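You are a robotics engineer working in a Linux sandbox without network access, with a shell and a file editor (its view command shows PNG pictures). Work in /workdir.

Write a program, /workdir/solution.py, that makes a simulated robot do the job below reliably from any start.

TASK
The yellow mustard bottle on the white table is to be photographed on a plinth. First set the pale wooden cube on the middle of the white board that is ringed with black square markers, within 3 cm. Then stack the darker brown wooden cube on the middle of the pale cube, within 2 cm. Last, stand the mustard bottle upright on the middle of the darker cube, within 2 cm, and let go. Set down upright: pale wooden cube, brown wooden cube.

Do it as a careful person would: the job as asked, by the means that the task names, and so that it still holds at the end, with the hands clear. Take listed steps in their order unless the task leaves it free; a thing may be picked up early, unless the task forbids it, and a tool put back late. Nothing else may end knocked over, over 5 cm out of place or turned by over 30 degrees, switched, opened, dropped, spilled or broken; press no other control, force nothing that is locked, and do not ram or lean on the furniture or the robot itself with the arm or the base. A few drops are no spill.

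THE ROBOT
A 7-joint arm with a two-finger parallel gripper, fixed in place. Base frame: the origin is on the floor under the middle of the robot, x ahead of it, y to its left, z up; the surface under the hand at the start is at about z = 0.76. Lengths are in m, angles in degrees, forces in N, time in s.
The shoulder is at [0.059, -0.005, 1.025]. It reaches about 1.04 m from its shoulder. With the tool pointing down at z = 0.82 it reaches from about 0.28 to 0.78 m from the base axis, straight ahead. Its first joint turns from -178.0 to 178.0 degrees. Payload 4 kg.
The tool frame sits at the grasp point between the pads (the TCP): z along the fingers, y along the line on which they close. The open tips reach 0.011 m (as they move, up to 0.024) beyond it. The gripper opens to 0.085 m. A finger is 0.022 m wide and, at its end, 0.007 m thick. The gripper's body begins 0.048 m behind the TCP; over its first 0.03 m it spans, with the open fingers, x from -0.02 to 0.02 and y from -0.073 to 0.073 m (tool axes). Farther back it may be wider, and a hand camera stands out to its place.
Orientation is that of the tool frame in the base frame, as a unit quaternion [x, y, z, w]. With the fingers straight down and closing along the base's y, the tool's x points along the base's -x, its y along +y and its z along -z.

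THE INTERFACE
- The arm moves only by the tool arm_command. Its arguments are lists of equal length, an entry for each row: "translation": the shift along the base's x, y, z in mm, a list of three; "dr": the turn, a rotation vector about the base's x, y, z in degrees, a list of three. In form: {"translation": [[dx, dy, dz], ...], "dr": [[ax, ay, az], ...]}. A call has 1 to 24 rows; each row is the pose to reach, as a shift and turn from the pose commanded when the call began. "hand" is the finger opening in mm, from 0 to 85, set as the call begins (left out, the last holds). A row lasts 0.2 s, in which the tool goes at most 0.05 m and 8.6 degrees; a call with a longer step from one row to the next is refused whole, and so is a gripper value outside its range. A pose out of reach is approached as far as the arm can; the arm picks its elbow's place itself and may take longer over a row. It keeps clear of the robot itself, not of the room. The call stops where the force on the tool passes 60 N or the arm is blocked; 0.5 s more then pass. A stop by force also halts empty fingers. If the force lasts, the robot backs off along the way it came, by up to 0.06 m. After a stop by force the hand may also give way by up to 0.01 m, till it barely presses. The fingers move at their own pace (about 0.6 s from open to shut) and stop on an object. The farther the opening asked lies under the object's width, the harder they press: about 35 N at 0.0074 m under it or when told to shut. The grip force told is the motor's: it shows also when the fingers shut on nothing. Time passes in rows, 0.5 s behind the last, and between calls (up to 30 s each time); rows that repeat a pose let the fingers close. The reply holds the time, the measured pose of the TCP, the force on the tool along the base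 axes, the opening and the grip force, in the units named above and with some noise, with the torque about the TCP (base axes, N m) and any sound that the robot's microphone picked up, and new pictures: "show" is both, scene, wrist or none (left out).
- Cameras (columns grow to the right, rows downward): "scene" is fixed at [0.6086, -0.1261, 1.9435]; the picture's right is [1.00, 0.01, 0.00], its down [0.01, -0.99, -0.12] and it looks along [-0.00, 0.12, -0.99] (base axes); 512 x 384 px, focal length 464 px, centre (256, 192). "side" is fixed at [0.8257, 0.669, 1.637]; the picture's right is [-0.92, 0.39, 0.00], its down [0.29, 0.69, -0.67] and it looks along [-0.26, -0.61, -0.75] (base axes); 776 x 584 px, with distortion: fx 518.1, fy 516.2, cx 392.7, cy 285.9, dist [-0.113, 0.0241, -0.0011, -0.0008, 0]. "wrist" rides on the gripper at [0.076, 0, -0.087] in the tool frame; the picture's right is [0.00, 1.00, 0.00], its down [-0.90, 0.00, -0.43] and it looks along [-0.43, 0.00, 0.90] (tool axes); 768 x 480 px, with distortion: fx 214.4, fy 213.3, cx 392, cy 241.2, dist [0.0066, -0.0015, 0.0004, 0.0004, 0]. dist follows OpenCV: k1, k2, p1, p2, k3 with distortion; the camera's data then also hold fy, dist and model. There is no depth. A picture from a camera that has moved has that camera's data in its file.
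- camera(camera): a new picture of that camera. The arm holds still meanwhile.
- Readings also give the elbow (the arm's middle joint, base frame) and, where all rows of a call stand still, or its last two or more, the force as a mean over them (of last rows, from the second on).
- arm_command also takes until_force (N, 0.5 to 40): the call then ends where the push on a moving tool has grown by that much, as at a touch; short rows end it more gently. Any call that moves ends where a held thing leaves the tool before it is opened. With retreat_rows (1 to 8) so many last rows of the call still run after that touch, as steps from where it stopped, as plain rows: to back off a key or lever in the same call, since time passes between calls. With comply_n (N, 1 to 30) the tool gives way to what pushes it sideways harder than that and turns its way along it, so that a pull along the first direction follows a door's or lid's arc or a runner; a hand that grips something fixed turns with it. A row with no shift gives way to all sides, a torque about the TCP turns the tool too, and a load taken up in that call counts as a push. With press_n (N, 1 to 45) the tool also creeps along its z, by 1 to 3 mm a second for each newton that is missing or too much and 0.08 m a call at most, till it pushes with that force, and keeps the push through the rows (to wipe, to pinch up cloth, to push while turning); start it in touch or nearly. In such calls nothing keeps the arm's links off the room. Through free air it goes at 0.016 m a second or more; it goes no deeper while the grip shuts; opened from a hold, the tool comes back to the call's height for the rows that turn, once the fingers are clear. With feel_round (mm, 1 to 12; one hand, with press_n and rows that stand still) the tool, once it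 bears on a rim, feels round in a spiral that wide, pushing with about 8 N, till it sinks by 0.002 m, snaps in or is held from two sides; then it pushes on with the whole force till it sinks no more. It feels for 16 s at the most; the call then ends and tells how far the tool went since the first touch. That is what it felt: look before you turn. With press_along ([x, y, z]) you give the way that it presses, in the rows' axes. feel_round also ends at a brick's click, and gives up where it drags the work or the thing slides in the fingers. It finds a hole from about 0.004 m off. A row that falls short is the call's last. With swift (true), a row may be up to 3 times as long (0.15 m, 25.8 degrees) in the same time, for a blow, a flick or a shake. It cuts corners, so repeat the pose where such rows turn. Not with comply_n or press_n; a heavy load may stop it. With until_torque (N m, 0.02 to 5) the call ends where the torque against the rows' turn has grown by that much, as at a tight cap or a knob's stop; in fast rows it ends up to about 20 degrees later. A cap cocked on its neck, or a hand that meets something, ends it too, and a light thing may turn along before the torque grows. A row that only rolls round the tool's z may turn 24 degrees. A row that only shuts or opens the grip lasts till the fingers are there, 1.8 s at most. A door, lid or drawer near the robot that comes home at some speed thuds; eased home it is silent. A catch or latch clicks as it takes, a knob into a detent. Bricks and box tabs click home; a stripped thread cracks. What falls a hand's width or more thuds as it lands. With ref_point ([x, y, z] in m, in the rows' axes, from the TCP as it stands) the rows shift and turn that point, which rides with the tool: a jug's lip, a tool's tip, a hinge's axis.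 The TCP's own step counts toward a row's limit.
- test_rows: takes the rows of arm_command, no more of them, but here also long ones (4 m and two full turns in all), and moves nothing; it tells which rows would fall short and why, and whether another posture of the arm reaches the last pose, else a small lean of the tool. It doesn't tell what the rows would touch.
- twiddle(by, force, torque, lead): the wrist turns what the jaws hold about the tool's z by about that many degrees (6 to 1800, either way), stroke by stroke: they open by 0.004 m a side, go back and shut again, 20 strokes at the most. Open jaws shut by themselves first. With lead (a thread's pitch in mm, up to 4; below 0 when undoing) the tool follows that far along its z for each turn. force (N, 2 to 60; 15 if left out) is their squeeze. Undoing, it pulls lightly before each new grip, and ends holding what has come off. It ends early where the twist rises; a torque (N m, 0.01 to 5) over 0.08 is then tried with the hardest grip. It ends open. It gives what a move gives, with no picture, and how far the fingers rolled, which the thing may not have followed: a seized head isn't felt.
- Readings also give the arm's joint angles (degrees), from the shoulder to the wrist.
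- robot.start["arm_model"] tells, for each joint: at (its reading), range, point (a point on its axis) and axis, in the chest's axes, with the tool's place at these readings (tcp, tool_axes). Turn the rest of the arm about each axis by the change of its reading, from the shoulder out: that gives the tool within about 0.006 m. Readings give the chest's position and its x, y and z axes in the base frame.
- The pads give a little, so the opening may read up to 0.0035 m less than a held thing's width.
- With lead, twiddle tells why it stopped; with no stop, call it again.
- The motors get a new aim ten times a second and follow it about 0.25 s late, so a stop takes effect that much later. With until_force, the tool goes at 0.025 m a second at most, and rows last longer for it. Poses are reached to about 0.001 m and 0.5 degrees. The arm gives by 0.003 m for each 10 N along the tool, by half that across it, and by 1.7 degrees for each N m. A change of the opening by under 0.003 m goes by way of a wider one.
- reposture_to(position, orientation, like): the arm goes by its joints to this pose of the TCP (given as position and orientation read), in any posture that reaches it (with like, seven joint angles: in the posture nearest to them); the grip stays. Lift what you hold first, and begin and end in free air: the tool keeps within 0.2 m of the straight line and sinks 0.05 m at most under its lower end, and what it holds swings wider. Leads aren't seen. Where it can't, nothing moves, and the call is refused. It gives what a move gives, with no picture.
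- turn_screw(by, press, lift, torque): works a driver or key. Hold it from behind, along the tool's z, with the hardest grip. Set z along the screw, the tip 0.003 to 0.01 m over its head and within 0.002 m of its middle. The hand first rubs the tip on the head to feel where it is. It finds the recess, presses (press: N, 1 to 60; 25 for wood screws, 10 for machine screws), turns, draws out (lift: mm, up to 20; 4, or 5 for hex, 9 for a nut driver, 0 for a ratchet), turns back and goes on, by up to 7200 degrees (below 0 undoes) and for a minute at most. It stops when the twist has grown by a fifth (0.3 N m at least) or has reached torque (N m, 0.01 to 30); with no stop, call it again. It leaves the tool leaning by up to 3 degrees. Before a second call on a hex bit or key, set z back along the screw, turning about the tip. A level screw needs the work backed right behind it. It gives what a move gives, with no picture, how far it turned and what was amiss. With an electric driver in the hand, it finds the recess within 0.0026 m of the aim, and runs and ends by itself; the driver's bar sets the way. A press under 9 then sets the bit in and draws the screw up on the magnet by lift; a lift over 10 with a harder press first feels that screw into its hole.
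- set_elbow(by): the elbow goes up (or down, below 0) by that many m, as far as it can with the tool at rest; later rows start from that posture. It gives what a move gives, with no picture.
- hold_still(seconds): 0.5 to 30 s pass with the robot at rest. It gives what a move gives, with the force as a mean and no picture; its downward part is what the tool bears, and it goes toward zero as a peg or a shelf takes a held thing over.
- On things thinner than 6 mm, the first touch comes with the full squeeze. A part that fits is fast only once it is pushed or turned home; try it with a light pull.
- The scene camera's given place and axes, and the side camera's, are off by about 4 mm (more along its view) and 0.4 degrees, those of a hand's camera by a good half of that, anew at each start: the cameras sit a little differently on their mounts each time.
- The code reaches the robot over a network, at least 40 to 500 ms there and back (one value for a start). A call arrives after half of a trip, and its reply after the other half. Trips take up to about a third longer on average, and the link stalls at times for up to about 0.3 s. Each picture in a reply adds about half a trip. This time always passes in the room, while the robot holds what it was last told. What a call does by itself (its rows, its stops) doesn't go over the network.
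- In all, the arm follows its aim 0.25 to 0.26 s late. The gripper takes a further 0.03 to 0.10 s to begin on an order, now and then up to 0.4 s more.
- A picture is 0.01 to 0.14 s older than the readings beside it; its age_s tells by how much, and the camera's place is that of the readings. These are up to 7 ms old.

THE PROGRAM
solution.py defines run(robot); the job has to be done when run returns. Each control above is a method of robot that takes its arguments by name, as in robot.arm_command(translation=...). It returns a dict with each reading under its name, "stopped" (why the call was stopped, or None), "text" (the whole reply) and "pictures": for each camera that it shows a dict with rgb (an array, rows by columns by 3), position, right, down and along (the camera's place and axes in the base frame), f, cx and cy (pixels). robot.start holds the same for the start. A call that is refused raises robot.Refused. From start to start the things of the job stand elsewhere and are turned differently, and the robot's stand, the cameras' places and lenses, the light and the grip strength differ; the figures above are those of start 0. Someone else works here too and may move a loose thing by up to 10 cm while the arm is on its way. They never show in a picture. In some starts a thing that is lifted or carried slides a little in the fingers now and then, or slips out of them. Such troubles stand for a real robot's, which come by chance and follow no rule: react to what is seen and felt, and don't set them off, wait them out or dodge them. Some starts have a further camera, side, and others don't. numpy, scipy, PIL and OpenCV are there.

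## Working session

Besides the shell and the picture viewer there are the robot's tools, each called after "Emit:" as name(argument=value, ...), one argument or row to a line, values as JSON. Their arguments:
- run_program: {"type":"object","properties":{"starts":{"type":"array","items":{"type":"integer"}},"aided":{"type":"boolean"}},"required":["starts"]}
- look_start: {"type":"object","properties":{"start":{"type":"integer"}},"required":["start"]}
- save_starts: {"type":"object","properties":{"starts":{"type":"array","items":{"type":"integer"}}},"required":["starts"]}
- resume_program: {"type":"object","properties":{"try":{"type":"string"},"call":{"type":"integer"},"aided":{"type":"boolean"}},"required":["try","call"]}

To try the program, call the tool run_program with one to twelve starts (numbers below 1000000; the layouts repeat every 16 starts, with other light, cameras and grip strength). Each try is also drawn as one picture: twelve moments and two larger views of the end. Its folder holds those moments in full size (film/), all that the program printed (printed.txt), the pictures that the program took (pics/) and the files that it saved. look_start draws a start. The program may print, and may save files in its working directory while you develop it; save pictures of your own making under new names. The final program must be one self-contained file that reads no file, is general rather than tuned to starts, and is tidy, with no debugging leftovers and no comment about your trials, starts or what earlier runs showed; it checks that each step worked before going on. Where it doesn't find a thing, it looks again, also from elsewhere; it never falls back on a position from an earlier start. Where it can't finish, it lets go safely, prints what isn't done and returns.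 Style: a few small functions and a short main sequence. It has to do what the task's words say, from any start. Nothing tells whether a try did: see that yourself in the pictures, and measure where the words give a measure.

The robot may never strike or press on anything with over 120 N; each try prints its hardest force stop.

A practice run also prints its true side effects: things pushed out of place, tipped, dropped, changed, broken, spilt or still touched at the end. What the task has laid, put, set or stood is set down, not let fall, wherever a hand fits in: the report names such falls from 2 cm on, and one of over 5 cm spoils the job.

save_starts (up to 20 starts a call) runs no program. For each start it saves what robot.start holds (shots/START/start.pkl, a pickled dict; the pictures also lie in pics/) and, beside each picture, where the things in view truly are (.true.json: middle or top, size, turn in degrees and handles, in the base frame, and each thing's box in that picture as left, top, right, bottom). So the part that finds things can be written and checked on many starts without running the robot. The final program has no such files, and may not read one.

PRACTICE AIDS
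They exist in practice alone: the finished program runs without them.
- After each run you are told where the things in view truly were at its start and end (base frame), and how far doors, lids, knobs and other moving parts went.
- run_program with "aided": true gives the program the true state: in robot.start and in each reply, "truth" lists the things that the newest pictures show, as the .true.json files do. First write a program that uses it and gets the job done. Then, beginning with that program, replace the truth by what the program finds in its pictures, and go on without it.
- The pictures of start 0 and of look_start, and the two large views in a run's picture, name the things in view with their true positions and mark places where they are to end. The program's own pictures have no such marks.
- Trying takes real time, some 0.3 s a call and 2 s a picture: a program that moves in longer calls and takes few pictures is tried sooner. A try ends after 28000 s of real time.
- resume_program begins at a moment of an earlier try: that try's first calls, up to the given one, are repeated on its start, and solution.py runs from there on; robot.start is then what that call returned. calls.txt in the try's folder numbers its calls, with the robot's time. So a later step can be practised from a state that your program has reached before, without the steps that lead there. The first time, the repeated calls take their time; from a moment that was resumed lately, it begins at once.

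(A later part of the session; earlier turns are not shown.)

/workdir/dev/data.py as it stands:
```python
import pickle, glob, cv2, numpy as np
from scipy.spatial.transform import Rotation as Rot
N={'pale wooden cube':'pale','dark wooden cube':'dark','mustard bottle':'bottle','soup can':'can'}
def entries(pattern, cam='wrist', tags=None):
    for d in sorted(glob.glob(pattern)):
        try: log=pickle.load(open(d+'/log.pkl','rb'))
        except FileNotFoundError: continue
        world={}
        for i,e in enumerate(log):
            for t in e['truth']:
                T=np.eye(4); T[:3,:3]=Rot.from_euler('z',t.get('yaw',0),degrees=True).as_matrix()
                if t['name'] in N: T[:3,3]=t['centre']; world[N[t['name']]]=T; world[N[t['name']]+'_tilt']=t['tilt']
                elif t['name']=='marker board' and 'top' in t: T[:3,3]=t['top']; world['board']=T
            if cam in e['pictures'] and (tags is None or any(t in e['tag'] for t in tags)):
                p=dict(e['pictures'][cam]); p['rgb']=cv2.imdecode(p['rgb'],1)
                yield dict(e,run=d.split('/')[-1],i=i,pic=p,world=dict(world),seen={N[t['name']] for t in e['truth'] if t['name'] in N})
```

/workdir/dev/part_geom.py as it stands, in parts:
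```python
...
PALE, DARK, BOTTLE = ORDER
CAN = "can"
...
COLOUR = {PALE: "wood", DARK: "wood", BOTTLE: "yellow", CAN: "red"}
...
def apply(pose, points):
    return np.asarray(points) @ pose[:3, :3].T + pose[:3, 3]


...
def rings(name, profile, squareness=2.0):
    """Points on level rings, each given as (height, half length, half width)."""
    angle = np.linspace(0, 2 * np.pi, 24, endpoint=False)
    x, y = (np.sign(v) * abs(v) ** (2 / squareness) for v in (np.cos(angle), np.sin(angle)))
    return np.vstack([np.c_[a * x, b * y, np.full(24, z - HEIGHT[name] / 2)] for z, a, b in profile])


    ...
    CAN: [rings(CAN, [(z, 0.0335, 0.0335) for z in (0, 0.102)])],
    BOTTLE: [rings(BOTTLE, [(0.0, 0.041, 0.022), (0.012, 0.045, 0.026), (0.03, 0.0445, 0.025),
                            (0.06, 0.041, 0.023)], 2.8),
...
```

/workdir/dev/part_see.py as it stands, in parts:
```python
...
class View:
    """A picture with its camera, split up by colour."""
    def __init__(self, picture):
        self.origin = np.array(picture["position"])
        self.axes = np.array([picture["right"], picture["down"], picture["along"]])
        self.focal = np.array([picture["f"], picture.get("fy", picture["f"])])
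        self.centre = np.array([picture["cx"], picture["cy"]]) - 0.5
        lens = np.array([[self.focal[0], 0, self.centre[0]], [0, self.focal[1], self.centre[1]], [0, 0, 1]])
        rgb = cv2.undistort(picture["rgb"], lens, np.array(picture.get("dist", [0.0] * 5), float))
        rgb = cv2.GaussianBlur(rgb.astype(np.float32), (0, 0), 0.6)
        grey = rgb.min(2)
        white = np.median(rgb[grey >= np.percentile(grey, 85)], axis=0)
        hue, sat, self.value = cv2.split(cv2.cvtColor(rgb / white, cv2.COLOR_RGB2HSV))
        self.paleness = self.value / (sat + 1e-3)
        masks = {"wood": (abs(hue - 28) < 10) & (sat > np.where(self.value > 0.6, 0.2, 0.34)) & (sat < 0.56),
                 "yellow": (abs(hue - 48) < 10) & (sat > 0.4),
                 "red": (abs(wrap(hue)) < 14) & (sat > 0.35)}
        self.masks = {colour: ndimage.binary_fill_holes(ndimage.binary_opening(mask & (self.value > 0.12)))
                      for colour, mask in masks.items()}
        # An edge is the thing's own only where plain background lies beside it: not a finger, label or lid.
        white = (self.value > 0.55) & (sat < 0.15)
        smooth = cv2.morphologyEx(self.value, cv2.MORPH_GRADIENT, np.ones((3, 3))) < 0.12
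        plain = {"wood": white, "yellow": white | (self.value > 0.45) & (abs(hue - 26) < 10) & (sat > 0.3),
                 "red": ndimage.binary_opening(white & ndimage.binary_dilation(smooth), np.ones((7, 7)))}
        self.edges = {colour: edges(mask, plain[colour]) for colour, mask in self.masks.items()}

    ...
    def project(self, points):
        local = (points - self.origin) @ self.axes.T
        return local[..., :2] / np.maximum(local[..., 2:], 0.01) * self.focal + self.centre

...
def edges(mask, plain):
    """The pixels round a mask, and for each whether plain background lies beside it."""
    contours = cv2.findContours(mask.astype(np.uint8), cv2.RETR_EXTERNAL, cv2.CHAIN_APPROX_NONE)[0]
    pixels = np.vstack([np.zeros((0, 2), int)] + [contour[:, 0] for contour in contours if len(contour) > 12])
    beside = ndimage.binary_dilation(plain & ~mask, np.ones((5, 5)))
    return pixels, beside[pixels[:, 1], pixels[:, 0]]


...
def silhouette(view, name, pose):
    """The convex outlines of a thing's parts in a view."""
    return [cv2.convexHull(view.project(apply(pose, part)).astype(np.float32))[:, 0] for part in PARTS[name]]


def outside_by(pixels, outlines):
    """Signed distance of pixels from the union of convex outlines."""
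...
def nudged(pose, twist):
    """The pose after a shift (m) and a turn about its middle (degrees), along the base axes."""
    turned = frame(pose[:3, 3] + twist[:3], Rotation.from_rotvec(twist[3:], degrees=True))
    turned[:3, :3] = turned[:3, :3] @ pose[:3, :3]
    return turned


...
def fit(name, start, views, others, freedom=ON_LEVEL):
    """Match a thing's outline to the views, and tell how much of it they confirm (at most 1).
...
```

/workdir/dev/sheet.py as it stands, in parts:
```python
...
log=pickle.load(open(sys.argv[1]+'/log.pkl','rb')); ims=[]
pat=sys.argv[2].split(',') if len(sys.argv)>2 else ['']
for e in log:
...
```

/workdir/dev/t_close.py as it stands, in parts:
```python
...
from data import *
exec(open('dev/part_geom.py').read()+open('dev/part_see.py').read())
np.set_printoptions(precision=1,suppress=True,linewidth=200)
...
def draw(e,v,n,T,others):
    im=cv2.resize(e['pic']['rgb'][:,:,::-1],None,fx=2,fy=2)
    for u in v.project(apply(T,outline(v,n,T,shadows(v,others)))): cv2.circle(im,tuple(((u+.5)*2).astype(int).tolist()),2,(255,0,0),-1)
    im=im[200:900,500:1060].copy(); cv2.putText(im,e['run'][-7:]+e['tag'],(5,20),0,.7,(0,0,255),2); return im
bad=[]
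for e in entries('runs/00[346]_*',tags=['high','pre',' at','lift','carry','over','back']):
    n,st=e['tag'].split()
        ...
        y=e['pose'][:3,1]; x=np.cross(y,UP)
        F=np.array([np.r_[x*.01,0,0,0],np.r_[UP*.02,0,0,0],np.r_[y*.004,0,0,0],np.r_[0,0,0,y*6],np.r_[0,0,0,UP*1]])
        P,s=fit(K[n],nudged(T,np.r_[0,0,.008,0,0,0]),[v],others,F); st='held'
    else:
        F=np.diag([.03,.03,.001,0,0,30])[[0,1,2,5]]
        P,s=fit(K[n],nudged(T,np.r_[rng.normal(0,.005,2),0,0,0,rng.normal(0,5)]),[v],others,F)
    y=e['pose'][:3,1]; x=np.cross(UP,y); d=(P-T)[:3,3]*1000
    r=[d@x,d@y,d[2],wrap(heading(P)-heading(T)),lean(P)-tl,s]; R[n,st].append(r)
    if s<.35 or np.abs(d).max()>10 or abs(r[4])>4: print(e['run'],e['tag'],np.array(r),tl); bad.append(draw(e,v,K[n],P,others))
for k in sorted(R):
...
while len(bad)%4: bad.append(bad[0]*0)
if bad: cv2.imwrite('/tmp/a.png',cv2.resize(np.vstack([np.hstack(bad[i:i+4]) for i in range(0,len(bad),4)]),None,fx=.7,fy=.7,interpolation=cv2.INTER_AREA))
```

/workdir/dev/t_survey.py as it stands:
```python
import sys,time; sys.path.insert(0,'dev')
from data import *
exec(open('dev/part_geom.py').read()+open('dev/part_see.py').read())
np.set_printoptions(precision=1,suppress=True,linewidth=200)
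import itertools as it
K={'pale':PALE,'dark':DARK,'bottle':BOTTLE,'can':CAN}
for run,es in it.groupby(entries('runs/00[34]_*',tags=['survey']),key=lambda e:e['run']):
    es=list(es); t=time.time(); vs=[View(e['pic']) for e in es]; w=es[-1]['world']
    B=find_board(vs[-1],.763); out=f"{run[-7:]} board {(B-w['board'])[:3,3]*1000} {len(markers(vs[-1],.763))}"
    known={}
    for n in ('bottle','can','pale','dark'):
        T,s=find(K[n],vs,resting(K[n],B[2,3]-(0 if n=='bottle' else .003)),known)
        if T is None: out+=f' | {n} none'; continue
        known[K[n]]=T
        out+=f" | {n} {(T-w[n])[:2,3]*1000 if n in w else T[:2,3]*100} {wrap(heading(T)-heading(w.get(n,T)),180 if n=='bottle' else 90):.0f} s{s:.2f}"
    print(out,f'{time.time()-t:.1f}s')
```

```bash
cd /workdir; python - <<'E'
import re
s=open('dev/part_geom.py').read()
a=s.index('    BOTTLE: [rings('); b=s.index('}\nPOINTS')
s=s[:a]+'''    BOTTLE: [rings(BOTTLE, [(0.0, 0.0434, 0.024), (0.012, 0.0469, 0.0264), (0.03, 0.045, 0.0258),
                            (0.06, 0.0411, 0.023)], 2.8),
             rings(BOTTLE, [(0.06, 0.0411, 0.023), (0.08, 0.0428, 0.0243), (0.105, 0.0453, 0.0261),
                            (0.12, 0.0434, 0.0259), (0.13, 0.0405, 0.0241), (0.14, 0.0331, 0.0195)], 2.8),
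             rings(BOTTLE, [(0.1497, 0.0189, 0.0189), (0.1627, 0.0189, 0.0189)]),
             rings(BOTTLE, [(0.162, 0.0121, 0.0121), (0.173, 0.0103, 0.0103), (0.1857, 0.0043, 0.0043)])],
'''+s[b:]
open('dev/part_geom.py','w').write(s)
t=open('dev/t_close.py').read()
t=t.replace("    for u in v.project(apply(T,outline(v,n,T,shadows(v,others)))): cv2.circle(im,tuple(((u+.5)*2).astype(int).tolist()),2,(255,0,0),-1)\n",
"    cv2.polylines(im,[((o+.5)*2).astype(np.int32) for o in silhouette(v,n,T)],True,(255,0,0),1)\n    for u,o in zip(*v.edges[COLOUR[n]]): im[u[1]*2:u[1]*2+2,u[0]*2:u[0]*2+2]=(0,200,0) if o else (0,0,255)\n")
open('dev/t_close.py','w').write(t)
E
(python dev/t_survey.py > /tmp/s.txt 2>&1 &) ; time python dev/t_close.py; cat /tmp/s.txt
```

```text
003_start0 bottle at [-3.1 -2.9  3.7 86.7  0.  -0.4] 0
003_start0 bottle lift [-1.5 -3.   4.5  0.4  0.5  0.1] 0
003_start0 bottle over [ 0.6 -3.9  3.3  0.1  0.4  0.3] 0
004_start1 dark carry [-4.8  0.1  5.7 -0.1 13.3  0.4] 0
004_start1 dark over [-5.3  0.1  3.9  0.3 11.9  0.4] 1
004_start10 bottle at [ -5.1   0.7   2.2 -51.2   0.   -0.5] 0
004_start10 bottle lift [-13.8   1.4   4.1   0.7   5.9  -0. ] 0
004_start10 bottle over [-1.   0.9  0.7 -0.1  1.7  0.3] 0
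004_start13 pale carry [-4.8  0.5  1.7  0.2 10.5  0.5] 0
004_start13 pale over [-5.9  0.6  2.5  0.3 13.   0.6] 0
004_start13 bottle at [ -4.8   0.2   1.6 -30.7   0.   -0.2] 0
004_start13 bottle lift [-7.5  0.7  1.3  0.4  3.2  0.1] 0
004_start13 bottle carry [-1.4 -0.4  0.5  0.1  0.1  0.3] 1
004_start13 bottle over [-2.5 -0.2 -0.1 -0.2 -0.7  0.3] 1
004_start14 pale at [-2.6  3.5  0.3 -0.   0.   0.3] 0
004_start14 dark at [-2.1  2.7 -1.8 -0.1  0.   0. ] 0
004_start14 bottle pre [-5.1  1.6 -0.5  2.8  0.   0.2] 0
004_start14 bottle at [-9.8  0.5  1.  61.9  0.  -0.3] 0
004_start14 bottle lift [ 1.5  0.9 -5.8  0.3  0.2  0.2] 0
004_start14 bottle over [ 2.   0.1 -6.4  0.   0.2  0.3] 0
004_start2 bottle at [-5.1 -0.   2.2 82.6  0.  -0.4] 0
004_start2 bottle lift [ 0.5 -0.3 -1.8  0.1  0.7  0.2] 1
004_start4 bottle at [-10.6  -2.6   2.4  53.1   0.   -0.5] 0
004_start4 bottle lift [-8.3 -1.7  0.7  0.2  1.2  0.1] 0
004_start5 bottle lift [-1.3 -1.4 -1.2 -0.1 -0.7  0.3] 1
004_start5 bottle carry [-1.9 -1.6 -0.4  0.1 -0.1  0.3] 1
004_start6 pale at [-0.4 -2.5  3.5 -0.2  0.   0.3] 0
004_start6 bottle at [ -3.8  -2.6   3.3 -53.3   0.   -0.2] 0
004_start6 bottle lift [-4.6 -3.3  4.1  0.2 -0.3  0.2] 1
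004_start7 pale carry [-4.1  2.2  3.8  0.4 11.2  0.5] 0
004_start7 pale over [-3.1  2.3  3.8  0.2  9.1  0.5] 0
004_start8 pale lift [ 4.2 -0.9 13.1 -0.3  2.4 -0.2] 0
004_start8 bottle at [ 0.   1.8  2.7 -6.9  0.   0.3] 0
004_start8 bottle lift [-21.9   3.    7.1   1.   14.6  -0. ] 0
004_start8 bottle carry [-9.6  3.5  4.   0.1  4.7  0.2] 0
004_start9 pale carry [-8.  -0.6  3.   0.4 14.7  0.5] 0
004_start9 pale over [-9.  -0.7  4.   0.4 17.2  0.5] 0
004_start9 dark over [ 2.3 -0.4  4.1 -0.4 13.2  0.2] 0
004_start9 bottle at [ -6.5  -0.2   1.3 -28.2   0.   -0.2] 0
004_start9 bottle lift [-9.7 -0.1  1.1  0.6  2.7 -0.1] 1
004_start9 bottle over [-2.8 -1.8  0.2  0.   0.1  0.3] 1
006_start1 bottle at [ -2.7   0.1   1.5 -26.3   0.   -0. ] 0
006_start1 bottle lift [-4.2  1.4  1.   0.3  0.5  0.2] 1
006_start1 bottle carry [-1.   2.3  0.9 -0.4 -0.9  0.3] 2
006_start1 bottle over [-1.3  2.3  0.9 -0.3 -1.9  0.3] 2
006_start11 bottle at [ -0.6   0.2   2.3 -10.7   0.    0.2] 0
006_start11 bottle lift [-9.3  0.6  3.9  0.5  5.   0.1] 0
006_start12 bottle high [-1.4 -1.5  0.1  0.3  0.   0.3] 0
006_start12 bottle at [-7.5 -0.4  1.1 53.6  0.  -0.7] 0
006_start12 bottle lift [-7.6 -2.  18.8 -0.   1.4 -0.4] 0
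006_start15 dark pre [ -7.2 -13.7  -0.3   0.3   0.    0.8] 0
006_start15 bottle at [ -7.7  -0.7   2.3 -52.4   0.   -0.4] 0
006_start15 bottle lift [-3.7 -1.   0.4 -0.2 -0.9  0.3] 1
006_start17 bottle at [ -8.4  -0.9   1.3 -70.1   0.   -0.4] 0
006_start17 bottle lift [-4.5 -0.7 -2.2  0.1  1.4  0.2] 0
006_start17 bottle carry [-2.  -2.4 -2.6  0.5 -0.2  0.3] 1
006_start17 bottle over [-3.7 -1.9 -1.3  0.2 -0.8  0.3] 1
006_start20 bottle at [-13.   -2.2   2.5  62.7   0.   -0.4] 0
006_start20 bottle lift [-4.9 -3.3 -2.3  0.   0.1  0.2] 1
006_start20 bottle carry [-3.2 -2.5 -1.7 -0.1  0.1  0.3] 0
006_start20 bottle over [-3.8 -4.8 -2.   0.3 -1.9  0.3] 2
006_start23 bottle at [-5.3 -1.7  2.3 82.   0.  -0.4] 0
006_start23 bottle lift [-2.2 -1.2  2.  -0.1  0.5  0.3] 0
006_start24 pale lift [-6.7 -9.  27.1  0.8  2.5  0.1] 1
006_start24 bottle at [ -6.6   1.6   1.2 -28.4   0.   -0.2] 0
006_start24 bottle lift [-1.6  3.  -2.5  0.2  0.9  0.3] 0
006_start29 pale at [ 1.1  1.7 -1.5  2.1  0.  -0. ] 0
006_start29 pale lift [ 0.8 -0.3 -5.5 -0.5  2.4  0.3] 0
006_start29 dark at [ 0.7  1.6 -0.8  1.5  0.   0.1] 0
006_start29 bottle pre [-1.4 -0.6 -0.2  1.3  0.   0.3] 0
006_start29 bottle pre [-1.  -0.6 -0.3  1.   0.   0.3] 0
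006_start29 bottle at [ -6.8   0.    1.3 -85.6   0.   -0.2] 0
006_start29 bottle lift [ 0.4  0.3 -3.6  0.1  1.4  0.1] 0
006_start29 bottle carry [ 1.1  0.3 -4.1  0.1  0.4  0.3] 1
006_start29 bottle over [ 3.   0.3 -4.3 -0.1  0.7  0.3] 0
006_start3 pale at [-0.3 -0.5  0.2 -0.1  0.   0.3] 0
006_start3 bottle lift [-8.8  1.   1.8  0.4  3.9  0.2] 1
006_start7 bottle at [ -3.2   2.4   2.1 -33.7   0.   -0.2] 0
006_start9 bottle at [ -4.2  -0.3   0.1 -12.3   0.    0.2] 0
006_start9 bottle lift [-2.4 -1.5 -0.8 -0.   0.3  0.3] 0
006_start9 bottle carry [-3.8 -2.  -0.5  0.1 -0.4  0.3] 1
006_start9 bottle over [-3.4 -1.8 -0.1  0.  -1.   0.3] 1
('bottle', 'at') 23 mean [-5.1 -0.4  1.7 -0.2  0.  -0.2] sd [ 3.4  1.3  1.  50.9  0.   0.4] max [13.   2.9  3.7 86.7  0. ] smin -0.71
('bottle', 'back') 23 mean [-1.1 -0.6 -0.1 -0.2  0.   0.6] sd [2.2 1.5 0.3 0.9 0.  0.1] max [5.6 3.3 0.6 1.7 0. ] smin 0.48
('bottle', 'held') 67 mean [-3.3 -0.3  0.7  0.1  0.8  0.3] sd [3.9 1.9 3.5 0.2 2.2 0.1] max [21.9  4.8 18.8  1.  14.6] smin -0.38
('bottle', 'high') 23 mean [-1.6 -0.4 -0.1  0.2  0.   0.5] sd [2.1 1.4 0.2 0.4 0.  0.1] max [6.6 2.8 0.4 0.9 0. ] smin 0.30
('bottle', 'pre') 36 mean [-1.5 -0.5  0.   0.2  0.   0.5] sd [2.1 1.3 0.3 0.8 0.  0.1] max [6.  2.9 0.9 2.8 0. ] smin 0.22
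('dark', 'at') 29 mean [-0.6 -0.4 -0.5  0.1  0.   0.7] sd [1.6 1.6 1.5 0.4 0.  0.2] max [4.3 3.2 3.1 1.5 0. ] smin 0.05
('dark', 'back') 29 mean [-1.  -0.4 -0.1  0.   0.   0.7] sd [1.9 1.3 0.2 0.4 0.  0.1] max [5.3 2.9 0.6 0.8 0. ] smin 0.46
('dark', 'held') 75 mean [-0.6 -0.4 -0.6  0.   1.   0.6] sd [1.9 1.5 3.1 0.3 2.5 0.1] max [ 5.4  3.6  8.7  0.5 13.3] smin 0.17
('dark', 'high') 34 mean [-0.7 -0.6 -0.   0.1  0.   0.9] sd [1.8 1.3 0.2 0.3 0.  0.1] max [4.8 3.4 0.4 0.7 0. ] smin 0.74
('dark', 'pre') 63 mean [-0.8 -0.9 -0.2  0.1  0.   0.8] sd [2.  2.1 0.3 0.3 0.  0.1] max [ 7.2 13.7  0.7  0.9  0. ] smin 0.50
('pale', 'at') 30 mean [-0.3  0.   0.1  0.1 -0.1  0.6] sd [1.5 1.7 1.3 0.5 0.5 0.2] max [4.1 3.5 3.5 2.1 3. ] smin -0.04
('pale', 'back') 30 mean [-0.6 -0.1 -0.1  0.1 -0.1  0.9] sd [1.6 1.6 0.3 0.4 0.5 0.1] max [4.2 3.6 1.1 0.9 3. ] smin 0.72
('pale', 'held') 80 mean [-1.  -0.3  0.3  0.1  1.9  0.6] sd [2.3 1.8 4.3 0.3 3.3 0.1] max [ 9.   9.  27.1  0.8 17.2] smin -0.22
('pale', 'high') 34 mean [-0.6  0.   0.1  0.  -0.1  0.9] sd [1.5 1.6 0.2 0.3 0.5 0.1] max [4.3 3.8 0.5 0.7 3. ] smin 0.73
('pale', 'pre') 54 mean [-0.4 -0.1  0.1  0.1 -0.1  0.9] sd [1.5 1.4 0.3 0.3 0.6 0.1] max [4.4 3.4 0.8 0.7 3. ] smin 0.38
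_start0 board [ 4.5  2.2 -0.8] 15 | bottle [4.3 3.3] 1 s0.53 | can [50.7 30.5] 0 s0.12 | pale [3.1 2.7] 1 s0.79 | dark [3.2 0.5] 0 s0.64 4.3s
_start1 board [ 1.  -0.4 -1.5] 14 | bottle [-0.5 -0.2] 0 s0.64 | can [ 13.8 -11.4] -39 s0.09 | pale [-1.1 -1.5] -0 s0.63 | dark [ 3.  -2.8] -0 s0.69 5.9s
start10 board [-1.2  2.9 -3.5] 13 | bottle [0.7 3.9] -5 s0.58 | can [ 22.2 -13.7] -44 s0.10 | pale [-3.3  1.7] -0 s0.71 | dark [-1.7 -0.6] -1 s0.61 4.7s
start13 board [ 2.9 -1.1 -0.9] 16 | bottle [ 2.8 -1.6] -4 s0.56 | can [ 7.5 -6.4] 35 s0.08 | pale [1.7 0.8] 1 s0.65 | dark [ 1.8 -2.5] 2 s0.70 5.1s
start14 board [ 1.6 -1.9 -7.8] 15 | bottle [-1.4 -1.7] 3 s0.60 | can [47.9 30.2] 0 s0.09 | pale [-4.3 -0.3] 1 s0.56 | dark [-2.3 -1.7] -0 s0.80 6.0s
_start2 board [ 4.4 -1.1 -4.4] 16 | bottle [3.8 0.1] 5 s0.51 | can [48.6 27.1] 0 s0.06 | pale [ 2.7 -1.3] -0 s0.47 | dark [ 2.3 -3.7] -1 s0.75 6.0s
_start4 board [-4.1  5.1 -0.6] 14 | bottle [-4.7  5.2] -2 s0.60 | can [-7.   9.7] 3 s0.09 | pale [-6.3  5.3] -1 s0.64 | dark [-8.3  3.6] -1 s0.63 5.7s
_start5 board [-0.5  1.1 -2.8] 14 | bottle [-0.4  2.6] 2 s0.60 | can [40.  18.4] 0 s0.07 | pale [-3.3  2.3] -0 s0.60 | dark [-3.7  1.4] -1 s0.68 3.8s
_start6 board [0.5 4.4 2.2] 15 | bottle [0.2 2.3] 1 s0.64 | can [-1.3  5.4] 4 s0.09 | pale [-1.3  4.5] -0 s0.70 | dark [0.8 0.5] 1 s0.73 5.7s
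_start7 board [ 1.2 -0.7 -1.4] 15 | bottle [ 0.2 -0.5] 3 s0.53 | can [-4.6  0.3] 44 s0.13 | pale [-0.4 -2.1] 2 s0.50 | dark [ 2.9 -3.7] 1 s0.70 5.7s
_start8 board [1.4 0.8 2.1] 16 | bottle [1.9 2.1] 1 s0.45 | can [13.  -8.2] -36 s0.04 | pale [-0.4  0.8] 1 s0.58 | dark [ 2.7 -0.8] 2 s0.51 4.9s
_start9 board [ 1.2 -1.7 -1.8] 15 | bottle [-0.2 -1. ] 3 s0.49 | can [ 7.7 54.2] 0 s0.11 | pale [-1.1 -2.5] 0 s0.74 | dark [-2.1 -4.6] -1 s0.62 4.5s
real	3m25.102s
user	3m22.542s
sys	0m4.833s
```

View /tmp/a.png

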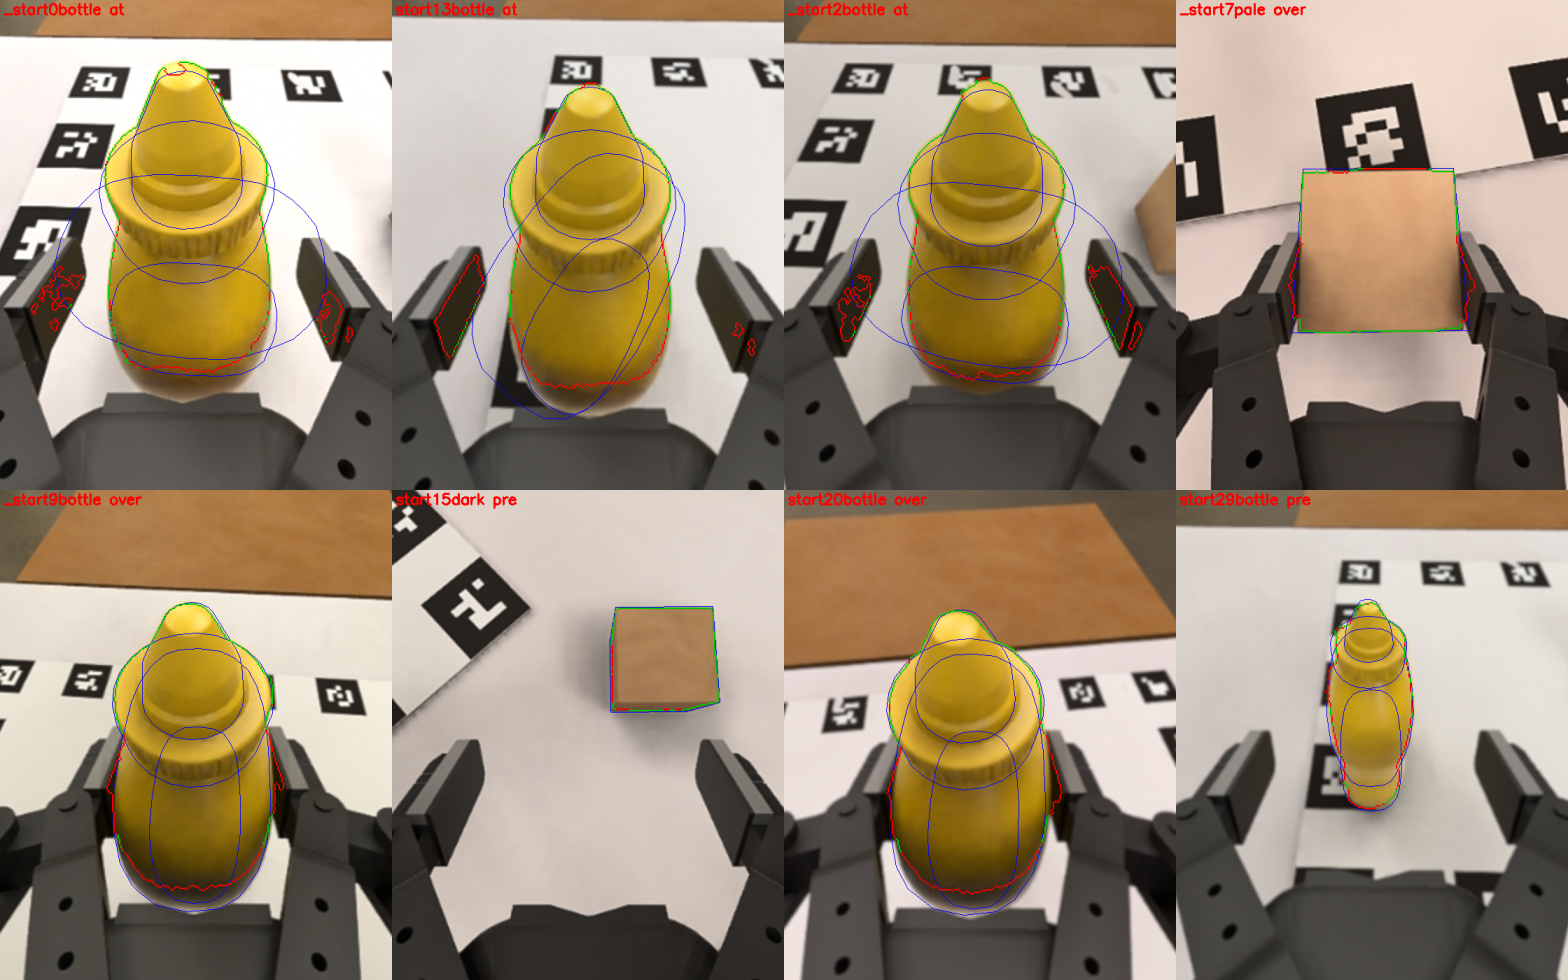

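```bash
cd /workdir; cat dev/slides.py; grep -l "bottle lost" runs/*/dev.txt runs/*/printed.txt 2>/dev/null; for d in runs/006_*; do echo == $d; grep -E "held|STOP.*left|MOVED" $d/dev.txt | grep -vE "shut|open|near" | awk '{ $1=$1 };1' | sed -E 's/ op .*//; s/STOP (\w+ \w+).*/STOP \1/' | cut -c1-90 | grep -E "bottle|STOP|MOVED" ; done | head -120
```

```text
import pickle,sys,numpy as np
N={'pale':'pale wooden cube','dark':'dark wooden cube','bottle':'mustard bottle'}
for d in sys.argv[1:]:
    log=pickle.load(open(d+'/log.pkl','rb')); ref=None; prev=None
    for e in log:
        if not e['held']: ref=None; continue
        t=[t for t in e['truth'] if t['name']==N[e['held']]]
        if not t: continue
        t=t[0]; rel=np.linalg.inv(e['pose'])@np.r_[t['centre'],1]
        if ref is None: ref=rel; tl=0
        if np.linalg.norm(rel-ref)>.003 or abs(t['tilt']-tl)>1:
            print(d[-7:],e['tag'],'slid',(e['pose'][:3,:3]@(rel-ref)[:3]*1000).round(0),'tilt',t['tilt'],'foot',t['foot_top_z'][0],'open',e['opening']); ref=rel; tl=t['tilt']
runs/006_start12/dev.txt
== runs/006_start1
MOVED pale [0.354 0.168 0.792] {'name': 'pale wooden cube', 'centre': [0.367, 0.218, 0.792
held bottle lift [-0.0219 0.0005 0.0204] tilt 1 z [0.838, 0.999]
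held bottle lift [-0.0207 -0.0002 0.0205] tilt 1 z [0.838, 0.999]
held bottle carry [-0.0243 -0.001 0.0208] tilt 2 z [0.867, 1.031]
held bottle carry [-0.0245 -0.0002 0.0203] tilt 2 z [0.867, 1.031]
held bottle over [-0.0241 -0.0008 0.0201] tilt 2 z [0.944, 1.107]
held bottle over [-0.0251 0.0001 0.0202] tilt 2 z [0.943, 1.106]
held bottle over [-0.0251 0.0001 0.0202] tilt 2 z [0.943, 1.106]
held bottle touch [-0.0283 -0.0001 0.021 ] tilt 3 z [0.886, 1.052]
held bottle touch [-0.0283 -0.0001 0.021 ] tilt 3 z [0.886, 1.052]
== runs/006_start11
held bottle lift [-0.0214 0.0001 0.0215] tilt 0 z [0.837, 0.997]
held bottle lift [-0.0214 0.0001 0.0215] tilt 0 z [0.837, 0.997]
held bottle carry [-0.0218 -0.0004 0.0215] tilt 1 z [0.921, 1.082]
held bottle carry [-0.0224 0.0005 0.0223] tilt 1 z [0.92, 1.081]
held bottle over [-0.0209 0. 0.0214] tilt 0 z [0.947, 1.108]
held bottle over [-0.0223 0.0002 0.0211] tilt 0 z [0.947, 1.107]
held bottle over [-0.0224 -0.0008 0.0209] tilt 0 z [0.946, 1.107]
held bottle touch [-0.0214 0.0003 0.0217] tilt 0 z [0.887, 1.047]
held bottle touch [-0.0214 0.0003 0.0217] tilt 0 z [0.887, 1.047]
== runs/006_start12
held bottle lift [-0.0489 0.0005 0.0503] tilt 0 z [0.798, 0.958]
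held bottle lift [-0.0489 0.0005 0.0503] tilt 0 z [0.798, 0.958]
held bottle carry [-0.0905 -0.0063 0.0632] tilt 4 z [0.762, 0.927]
held bottle carry [-0.0914 -0.0077 0.0637] tilt 3 z [0.762, 0.927]
held bottle lost [-0.0918 -0.0069 0.0633] tilt 3 z [0.762, 0.927]
held bottle lost [-0.0918 -0.0069 0.0633] tilt 3 z [0.762, 0.927]
held bottle lift [-0.0231 -0.0004 0.0216] tilt 1 z [0.835, 0.996]
held bottle lift [-0.0234 0.0004 0.0211] tilt 1 z [0.834, 0.995]
held bottle carry [-0.0228 -0.0002 0.0222] tilt 0 z [0.92, 1.081]
held bottle carry [-0.0231 0.0006 0.0217] tilt 0 z [0.92, 1.08]
held bottle over [-0.0228 0.0001 0.0214] tilt 0 z [0.944, 1.104]
held bottle over [-0.0237 0.0001 0.0219] tilt 0 z [0.943, 1.103]
held bottle over [-0.0237 0.0001 0.0219] tilt 0 z [0.943, 1.103]
held bottle touch [-0.023 0.0001 0.0214] tilt 0 z [0.887, 1.047]
held bottle touch [-0.023 0.0001 0.0214] tilt 0 z [0.887, 1.047]
== runs/006_start15
MOVED dark [0.505 0.16 0.79 ] {'name': 'dark wooden cube', 'centre': [0.509, 0.15, 0.79], 
MOVED dark [0.509 0.15 0.79 ] {'name': 'dark wooden cube', 'centre': [0.529, 0.102, 0.79],
MOVED dark [0.529 0.102 0.79 ] {'name': 'dark wooden cube', 'centre': [0.539, 0.081, 0.79]
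held bottle lift [-0.0221 -0.0001 0.0213] tilt 1 z [0.837, 0.998]
held bottle lift [-0.0217 0.0006 0.0219] tilt 1 z [0.837, 0.998]
held bottle carry [-0.0218 0.0002 0.0217] tilt 0 z [0.92, 1.08]
held bottle carry [-0.0214 0.0009 0.0222] tilt 0 z [0.92, 1.08]
held bottle over [-0.0215 -0.0003 0.022 ] tilt 0 z [0.947, 1.107]
held bottle over [-0.0212 0.0005 0.0225] tilt 0 z [0.946, 1.107]
held bottle over [-0.0224 -0.0003 0.0225] tilt 0 z [0.946, 1.107]
held bottle touch [-0.0218 0.0004 0.0213] tilt 0 z [0.887, 1.047]
held bottle touch [-0.0218 0.0004 0.0213] tilt 0 z [0.887, 1.047]
== runs/006_start17
held bottle lift [-0.022 -0.0001 0.0219] tilt 0 z [0.838, 0.998]
held bottle lift [-0.022 -0.0001 0.0219] tilt 0 z [0.838, 0.998]
held bottle carry [-0.0239 0.0005 0.0218] tilt 1 z [0.863, 1.025]
held bottle carry [-0.0239 0.0005 0.0218] tilt 1 z [0.863, 1.025]
held bottle over [-0.0236 0. 0.0218] tilt 1 z [0.943, 1.105]
held bottle over [-0.0245 0. 0.0223] tilt 1 z [0.942, 1.105]
held bottle over [-0.0245 0. 0.0223] tilt 1 z [0.942, 1.104]
held bottle touch [-0.0239 -0.0001 0.0214] tilt 1 z [0.887, 1.049]
held bottle touch [-0.0248 -0.0001 0.0219] tilt 1 z [0.886, 1.048]
== runs/006_start20
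MOVED dark [ 0.339 -0.167 0.79 ] {'name': 'dark wooden cube', 'centre': [0.277, -0.162, 0.
MOVED dark [ 0.277 -0.162 0.79 ] {'name': 'dark wooden cube', 'centre': [0.268, -0.161, 0.
MOVED dark [ 0.268 -0.161 0.79 ] {'name': 'dark wooden cube', 'centre': [0.263, -0.16, 0.7
held bottle lift [-0.021 0.0003 0.0202] tilt 1 z [0.838, 0.999]
held bottle lift [-0.021 0.0003 0.0202] tilt 1 z [0.839, 0.999]
held bottle carry [-0.0213 -0.0001 0.0206] tilt 0 z [0.852, 1.012]
held bottle carry [-0.0213 -0.0001 0.0206] tilt 0 z [0.852, 1.013]
held bottle over [-0.0259 0.0007 0.0215] tilt 2 z [0.941, 1.104]
held bottle over [-0.0259 0.0007 0.0215] tilt 2 z [0.941, 1.104]
held bottle over [-0.0259 0.0007 0.0215] tilt 2 z [0.941, 1.104]
held bottle touch [-0.025 0.0004 0.0218] tilt 2 z [0.886, 1.049]
held bottle touch [-0.025 0.0004 0.0218] tilt 2 z [0.886, 1.049]
== runs/006_start23
MOVED dark [0.519 0.063 0.79 ] {'name': 'dark wooden cube', 'centre': [0.576, 0.106, 0.79]
MOVED dark [0.576 0.106 0.79 ] {'name': 'dark wooden cube', 'centre': [0.579, 0.109, 0.79]
held bottle lift [-0.0228 -0.0001 0.0219] tilt 0 z [0.835, 0.995]
held bottle lift [-0.0224 -0.0008 0.0225] tilt 0 z [0.835, 0.995]
held bottle carry [-0.0224 -0.0003 0.0223] tilt 0 z [0.919, 1.08]
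held bottle carry [-0.0224 0.0012 0.0223] tilt 0 z [0.92, 1.081]
held bottle over [-0.0234 0.0006 0.0228] tilt 1 z [0.944, 1.105]
held bottle over [-0.023 -0.0001 0.0234] tilt 1 z [0.944, 1.105]
held bottle over [-0.023 -0.0001 0.0234] tilt 1 z [0.944, 1.105]
held bottle touch [-0.0232 -0. 0.0223] tilt 0 z [0.887, 1.047]
held bottle touch [-0.0232 -0. 0.0223] tilt 0 z [0.887, 1.047]
== runs/006_start24
held bottle lift [-0.021 -0.0003 0.0218] tilt 0 z [0.836, 0.997]
held bottle lift [-0.0213 -0.001 0.0212] tilt 0 z [0.837, 0.997]
held bottle carry [-0.0216 -0.0002 0.021 ] tilt 1 z [0.92, 1.081]
held bottle carry [-0.0216 -0.0002 0.021 ] tilt 1 z [0.92, 1.081]
held bottle over [-0.0215 -0.0006 0.0213] tilt 0 z [0.947, 1.107]
held bottle over [-0.0228 -0.0001 0.021 ] tilt 0 z [0.946, 1.107]
held bottle over [-0.0226 0.0008 0.0214] tilt 0 z [0.946, 1.106]
held bottle touch [-0.0217 -0.0002 0.0218] tilt 0 z [0.887, 1.047]
held bottle touch [-0.0217 -0.0002 0.0218] tilt 0 z [0.887, 1.047]
== runs/006_start29
held bottle lift [-0.023 0.0004 0.0219] tilt 0 z [0.835, 0.995]
held bottle lift [-0.0225 -0.0003 0.0208] tilt 0 z [0.836, 0.996]
held bottle carry [-0.0237 -0. 0.0209] tilt 1 z [0.897, 1.058]
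held bottle carry [-0.0234 0.0007 0.0215] tilt 1 z [0.897, 1.058]
held bottle over [-0.023 -0.0001 0.0214] tilt 0 z [0.944, 1.104]
held bottle over [-0.0224 -0.0008 0.0203] tilt 0 z [0.945, 1.105]
held bottle over [-0.0224 -0.0008 0.0203] tilt 0 z [0.945, 1.105]
held bottle touch [-0.0231 -0.0005 0.0209] tilt 0 z [0.887, 1.047]
held bottle touch [-0.0231 -0.0005 0.0209] tilt 0 z [0.887, 1.047]
== runs/006_start3
held bottle lift [-0.0209 0.0004 0.0216] tilt 1 z [0.836, 0.997]
held bottle lift [-0.0209 -0.0006 0.0216] tilt 1 z [0.836, 0.998]
held bottle carry [-0.0209 -0.0004 0.0217] tilt 1 z [0.916, 1.076]
held bottle carry [-0.0209 -0.0004 0.0217] tilt 1 z [0.915, 1.076]
held bottle over [-0.0209 0.0003 0.0217] tilt 1 z [0.947, 1.109]
held bottle over [-0.0209 0.0003 0.0217] tilt 1 z [0.947, 1.108]
held bottle over [-0.0218 0.0003 0.0222] tilt 1 z [0.947, 1.108]
held bottle touch [-0.021 -0.0006 0.0222] tilt 0 z [0.887, 1.047]
held bottle touch [-0.021 -0.0006 0.0222] tilt 0 z [0.887, 1.047]
== runs/006_start7
held bottle lift [-0.0229 -0.0001 0.0176] tilt 0 z [0.836, 0.997]
held bottle lift [-0.0225 -0.0008 0.0182] tilt 0 z [0.836, 0.997]
held bottle carry [-0.0234 -0. 0.0177] tilt 1 z [0.92, 1.081]
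held bottle carry [-0.0234 -0. 0.0177] tilt 1 z [0.919, 1.08]
```

```bash
cd /workdir; cat > /tmp/v.py <<'E'
import sys; sys.path.insert(0,'dev')
from data import *
exec(open('dev/part_geom.py').read()+open('dev/part_see.py').read())
np.set_printoptions(precision=2,suppress=True,linewidth=200)
K={'pale':PALE,'dark':DARK,'bottle':BOTTLE,'can':CAN}
import collections
R=collections.defaultdict(list)
for e in entries('runs/00[4]_*',tags=['pre',' at','over']):
    n,st=e['tag'].split()
    if n not in e['seen']: continue
    v=View(e['pic']); T=e['world'][n]
    m=v.masks[COLOUR[K[n]]]; px=np.argwhere(m)[:,::-1]
    d=outside_by(px,silhouette(v,K[n],T)); val=v.value[px[:,1],px[:,0]]
    pad=(d>8)&(px[:,1]>215)&(px[:,1]<340)&(abs(px[:,0]-392)<130)&(val<.45)
    R[n,st].append([*np.percentile(val[d<-3],[1,5,20,50]),pad.sum(),*(np.percentile(val[pad],[50,95]) if pad.sum()>10 else [np.nan]*2)])
for k in sorted(R): a=np.array(R[k]); print(k,'min',np.nanmin(a,0),'max',np.nanmax(a,0))
E
python /tmp/v.py 2>/dev/null
```

```text
('bottle', 'at') min [   0.32    0.44    0.57    0.66 1066.      0.18    0.19] max [   0.44    0.53    0.61    0.73 1763.      0.22    0.24]
('bottle', 'over') min [0.17 0.25 0.46 0.63 0.   0.13 0.16] max [  0.28   0.39   0.57   0.71 179.     0.25   0.44]
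('bottle', 'pre') min [0.61 0.65 0.7  0.76 0.    nan  nan] max [0.68 0.7  0.75 0.82 0.    nan  nan]
('dark', 'at') min [0.26 0.33 0.47 0.6  0.   0.15 0.18] max [  0.45   0.49   0.59   0.73 635.     0.18   0.2 ]
('dark', 'over') min [0.22 0.33 0.44 0.5  0.   0.17 0.18] max [ 0.35  0.49  0.63  0.74 89.    0.33  0.44]
('dark', 'pre') min [0.5  0.61 0.63 0.64 0.    nan  nan] max [0.7  0.72 0.74 0.76 0.    nan  nan]
('pale', 'at') min [0.37 0.44 0.58 0.7  0.   0.15 0.17] max [   0.63    0.67    0.81    1.03 1191.      0.25    0.41]
('pale', 'over') min [0.34 0.48 0.67 0.81 0.   0.21 0.23] max [  0.47   0.66   0.79   0.92 107.     0.28   0.41]
('pale', 'pre') min [0.3  0.57 0.78 0.81 0.   0.34 0.42] max [ 0.9   0.93  0.97  1.03 44.    0.4   0.44]
```

```bash
cd /workdir; sed -i 's/mask & (self.value > 0.12)/mask \& (self.value > 0.28)/' dev/part_see.py; python - <<'E'
t=open('/workdir/dev/t_close.py').read()
t=t.replace("entries('runs/00[346]_*'","entries(sys.argv[1]").replace("tags=['high','pre',' at','lift','carry','over','back']","tags=[' at','lift','carry','over']")
t=t.replace("np.r_[0,0,0,y*6]","np.r_[0,0,0,y*(3 if n=='bottle' else 1)]").replace("np.r_[x*.01,0,0,0]","np.r_[x*.004,0,0,0]")
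t=t.replace("P,s=fit(K[n],nudged(T,np.r_[0,0,.008,0,0,0]),[v],others,F); st='held'","P,s=max((fit(K[n],nudged(T,np.r_[0,0,z,0,0,0]),[v],others,F) for z in (.008,-.012)),key=lambda m:m[1]); st='held'")
t=t.replace("F=np.diag([.03,.03,.001,0,0,30])[[0,1,2,5]]","F=np.diag([.02,.02,.002,0,0,5])[[0,1,2,5]]").replace("rng.normal(0,5)","rng.normal(0,2)")
t=t.replace("s<.35 or","s<.2 or").replace("'/tmp/a.png'","sys.argv[2]")
open('/workdir/dev/t_close.py','w').write(t)
E
python dev/t_close.py 'runs/00[34]_*' /tmp/a.png > /tmp/s.txt & python dev/t_close.py 'runs/006_*' /tmp/b.png; wait; cat /tmp/s.txt
```

```text
('bottle', 'at') 13 mean [-0.9 -0.4 -0.3  0.4  0.   0.5] sd [1.4 1.3 2.2 0.4 0.  0. ] max [3.  2.7 4.6 1.  0. ] smin 0.44
('bottle', 'held') 37 mean [-1.5 -0.2 -0.1 -0.  -0.1  0.4] sd [1.4 2.  2.3 0.3 0.7 0. ] max [3.6 4.7 4.9 0.7 1.7] smin 0.28
('dark', 'at') 18 mean [-0.7 -0.5 -1.3  0.   0.   0.8] sd [1.2 1.3 2.3 0.3 0.  0.1] max [2.8 2.6 6.5 0.8 0. ] smin 0.70
('dark', 'held') 42 mean [-0.6 -0.3 -1.2  0.1 -0.3  0.5] sd [1.4 1.3 2.6 0.2 0.5 0.1] max [3.8 2.6 7.6 0.5 1. ] smin 0.36
('pale', 'at') 17 mean [-0.4 -0.1 -0.5  0.1 -0.2  0.8] sd [1.2 1.5 2.1 0.3 0.7 0.1] max [3.  2.6 5.9 0.9 3. ] smin 0.66
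('pale', 'held') 41 mean [-0.5 -0.  -1.  -0.  -0.4  0.6] sd [1.3 1.4 2.3 0.3 0.8 0.1] max [3.7 3.  6.9 0.6 3.5] smin 0.34
('bottle', 'at') 10 mean [-0.4 -0.6 -0.1  0.4  0.   0.5] sd [2.3 1.6 2.8 0.7 0.  0. ] max [4.5 3.2 6.6 1.1 0. ] smin 0.47
('bottle', 'held') 30 mean [-1.  -0.6  0.3  0.   0.1  0.4] sd [2.1 1.8 3.  0.2 0.5 0. ] max [5.6 3.8 6.8 0.5 1.4] smin 0.33
('dark', 'at') 11 mean [ 0.1 -0.6 -1.  -0.   0.   0.8] sd [2.  1.7 3.  0.2 0.  0.1] max [4.3 3.3 8.5 0.5 0. ] smin 0.66
('dark', 'held') 33 mean [-0.  -0.5 -0.9  0.  -0.2  0.5] sd [2.1 1.6 3.3 0.2 0.6 0.1] max [4.9 3.6 8.9 0.6 1.8] smin 0.32
('pale', 'at') 13 mean [-0.  -0.  -0.2  0.   0.   0.7] sd [1.8 1.8 2.3 0.3 0.  0.1] max [4.1 3.  5.1 0.5 0. ] smin 0.47
('pale', 'held') 39 mean [ 0.1 -0.2 -0.5  0.1 -0.3  0.6] sd [1.8 1.7 3.  0.2 0.5 0.1] max [4.4 3.2 9.  0.6 1. ] smin 0.43
```

```bash
cd /workdir; python - <<'E'
import pickle,glob,numpy as np
for f in sorted(glob.glob('shots/*/start.pkl')):
    s=pickle.load(open(f,'rb')); print(f.split('/')[1], s['chest position'], s['position'], s['joint angles'], list(s['pictures']))
print([(j['range']) for j in s['arm_model']['joints']] if 'joints' in s['arm_model'] else s['arm_model'])
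E
grep -c refused runs/006_*/dev.txt; ls runs/006_start1; head -5 runs/006_start1/calls.txt | cut -c1-200; ls runs/006_start1/pics | head -4
```

```text
0 [-0.0, 0.0, 1.0249] [0.4168, -0.1895, 1.1246] [-8.1, 12.5, 26.4, 78.8, -5.5, 89.9, -146.0] ['scene', 'wrist', 'side']
1 [-0.0001, 0.0001, 1.0247] [0.3981, 0.2301, 1.1309] [25.4, 13.5, -11.7, 75.7, 2.7, 91.1, 143.2] ['scene', 'wrist', 'side']
10 [-0.0001, -0.0, 1.0247] [0.3714, 0.0601, 1.1481] [-56.2, 25.8, -102.0, 85.9, 25.6, 98.9, 137.2] ['scene', 'wrist', 'side']
11 [0.0002, 0.0, 1.0249] [0.3973, 0.3125, 1.0413] [38.0, 21.6, -7.0, 80.7, 2.6, 77.9, 135.0] ['scene', 'wrist', 'side']
12 [-0.0001, -0.0001, 1.0249] [0.4599, -0.0055, 1.1055] [53.3, 34.3, 97.2, 83.8, -34.5, 99.1, -140.8] ['scene', 'wrist', 'side']
13 [0.0, 0.0001, 1.0248] [0.2923, 0.3547, 1.0583] [55.1, 16.0, -1.9, 85.3, 0.4, 78.6, 123.0] ['scene', 'wrist', 'side']
14 [0.0001, -0.0001, 1.0248] [0.4605, -0.2899, 1.0496] [-19.2, 26.9, 28.1, 73.1, -12.4, 83.0, -133.8] ['scene', 'wrist', 'side']
15 [-0.0, -0.0001, 1.0247] [0.3816, 0.2563, 1.1296] [36.2, 13.4, -2.9, 75.7, 0.7, 90.8, 141.0] ['scene', 'wrist', 'side']
2 [0.0001, -0.0, 1.0247] [0.4158, -0.1968, 1.0809] [-1.7, 14.1, 36.0, 86.0, -8.3, 82.6, -142.0] ['scene', 'wrist', 'side']
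3 [-0.0, 0.0001, 1.0249] [0.2342, 0.2943, 1.1404] [57.5, 3.8, -1.9, 85.2, 0.1, 90.9, 120.7] ['scene', 'wrist', 'side']
4 [-0.0001, 0.0001, 1.0248] [0.4905, 0.1543, 1.1141] [-6.0, 25.0, -43.1, 68.6, 16.8, 92.4, 146.4] ['scene', 'wrist', 'side']
5 [0.0001, 0.0001, 1.0247] [0.4275, -0.1691, 1.1504] [-4.0, 12.8, 28.2, 73.8, -6.0, 94.7, -148.9] ['scene', 'wrist', 'side']
6 [0.0001, -0.0, 1.0248] [0.4348, -0.15, 1.0664] [9.4, 14.7, 41.2, 88.8, -9.7, 80.1, -147.4] ['scene', 'wrist', 'side']
7 [-0.0001, -0.0001, 1.0247] [0.3702, 0.2728, 1.0823] [33.4, 14.4, -10.3, 83.3, 2.6, 82.5, 136.2] ['scene', 'wrist', 'side']
8 [0.0, -0.0002, 1.0247] [0.1943, 0.4283, 1.0512] [72.2, 19.5, -0.3, 81.6, 0.1, 78.9, 107.5] ['scene', 'wrist', 'side']
9 [-0.0001, 0.0001, 1.0249] [0.3412, 0.158, 1.1346] [17.2, 1.5, -12.2, 88.7, 0.3, 89.8, 150.5] ['scene', 'wrist', 'side']
{'at': [17.24, 1.52, -12.24, 88.72, 0.32, 89.79, 150.5], 'range': [[-175.0, 175.0], [-126.0, 126.0], [-175.0, 175.0], [2.0, 145.0], [-175.0, 175.0], [-117.0, 117.0], [-175.0, 175.0]], 'point': [[0.06, 0.0, -0.1284], [0.0616, -0.0051, 0.0], [0.0688, -0.0096, 0.2103], [0.071, -0.0024, 0.4206], [0.2493, 0.1058, 0.4199], [0.3414, 0.158, 0.4196], [0.3414, 0.1582, 0.2521]], 'axis': [[0.0, 0.0, 1.0], [-0.2964, 0.9551, 0.0], [-0.0253, -0.0079, -0.9996], [-0.4921, 0.8705, 0.0056], [-0.8705, -0.4921, 0.0036], [-0.4921, 0.8705, 0.0], [0.0, 0.0, 1.0]], 'slides': [False, False, False, False, False, False, False], 'tcp': [0.3414, 0.1582, 0.1101], 'tool_axes': [[-1.0, 0.0003, 0.0], [0.0003, 1.0, 0.0], [0.0, 0.0, -1.0]]}
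runs/006_start1/dev.txt:0
runs/006_start11/dev.txt:0
runs/006_start12/dev.txt:0
runs/006_start15/dev.txt:1
runs/006_start17/dev.txt:0
runs/006_start20/dev.txt:0
runs/006_start23/dev.txt:0
runs/006_start24/dev.txt:0
runs/006_start29/dev.txt:0
runs/006_start3/dev.txt:0
runs/006_start7/dev.txt:0
runs/006_start9/dev.txt:0
calls.txt
dev.txt
film
film.png
log.pkl
pics
printed.txt
solution.py
1 8.2 s reposture_to
2 8.5 s camera
3 9.0 s camera
4 9.6 s test_rows
5 13.7 s arm_command
000_scene.json
000_scene.png
000_side.json
000_side.png
```

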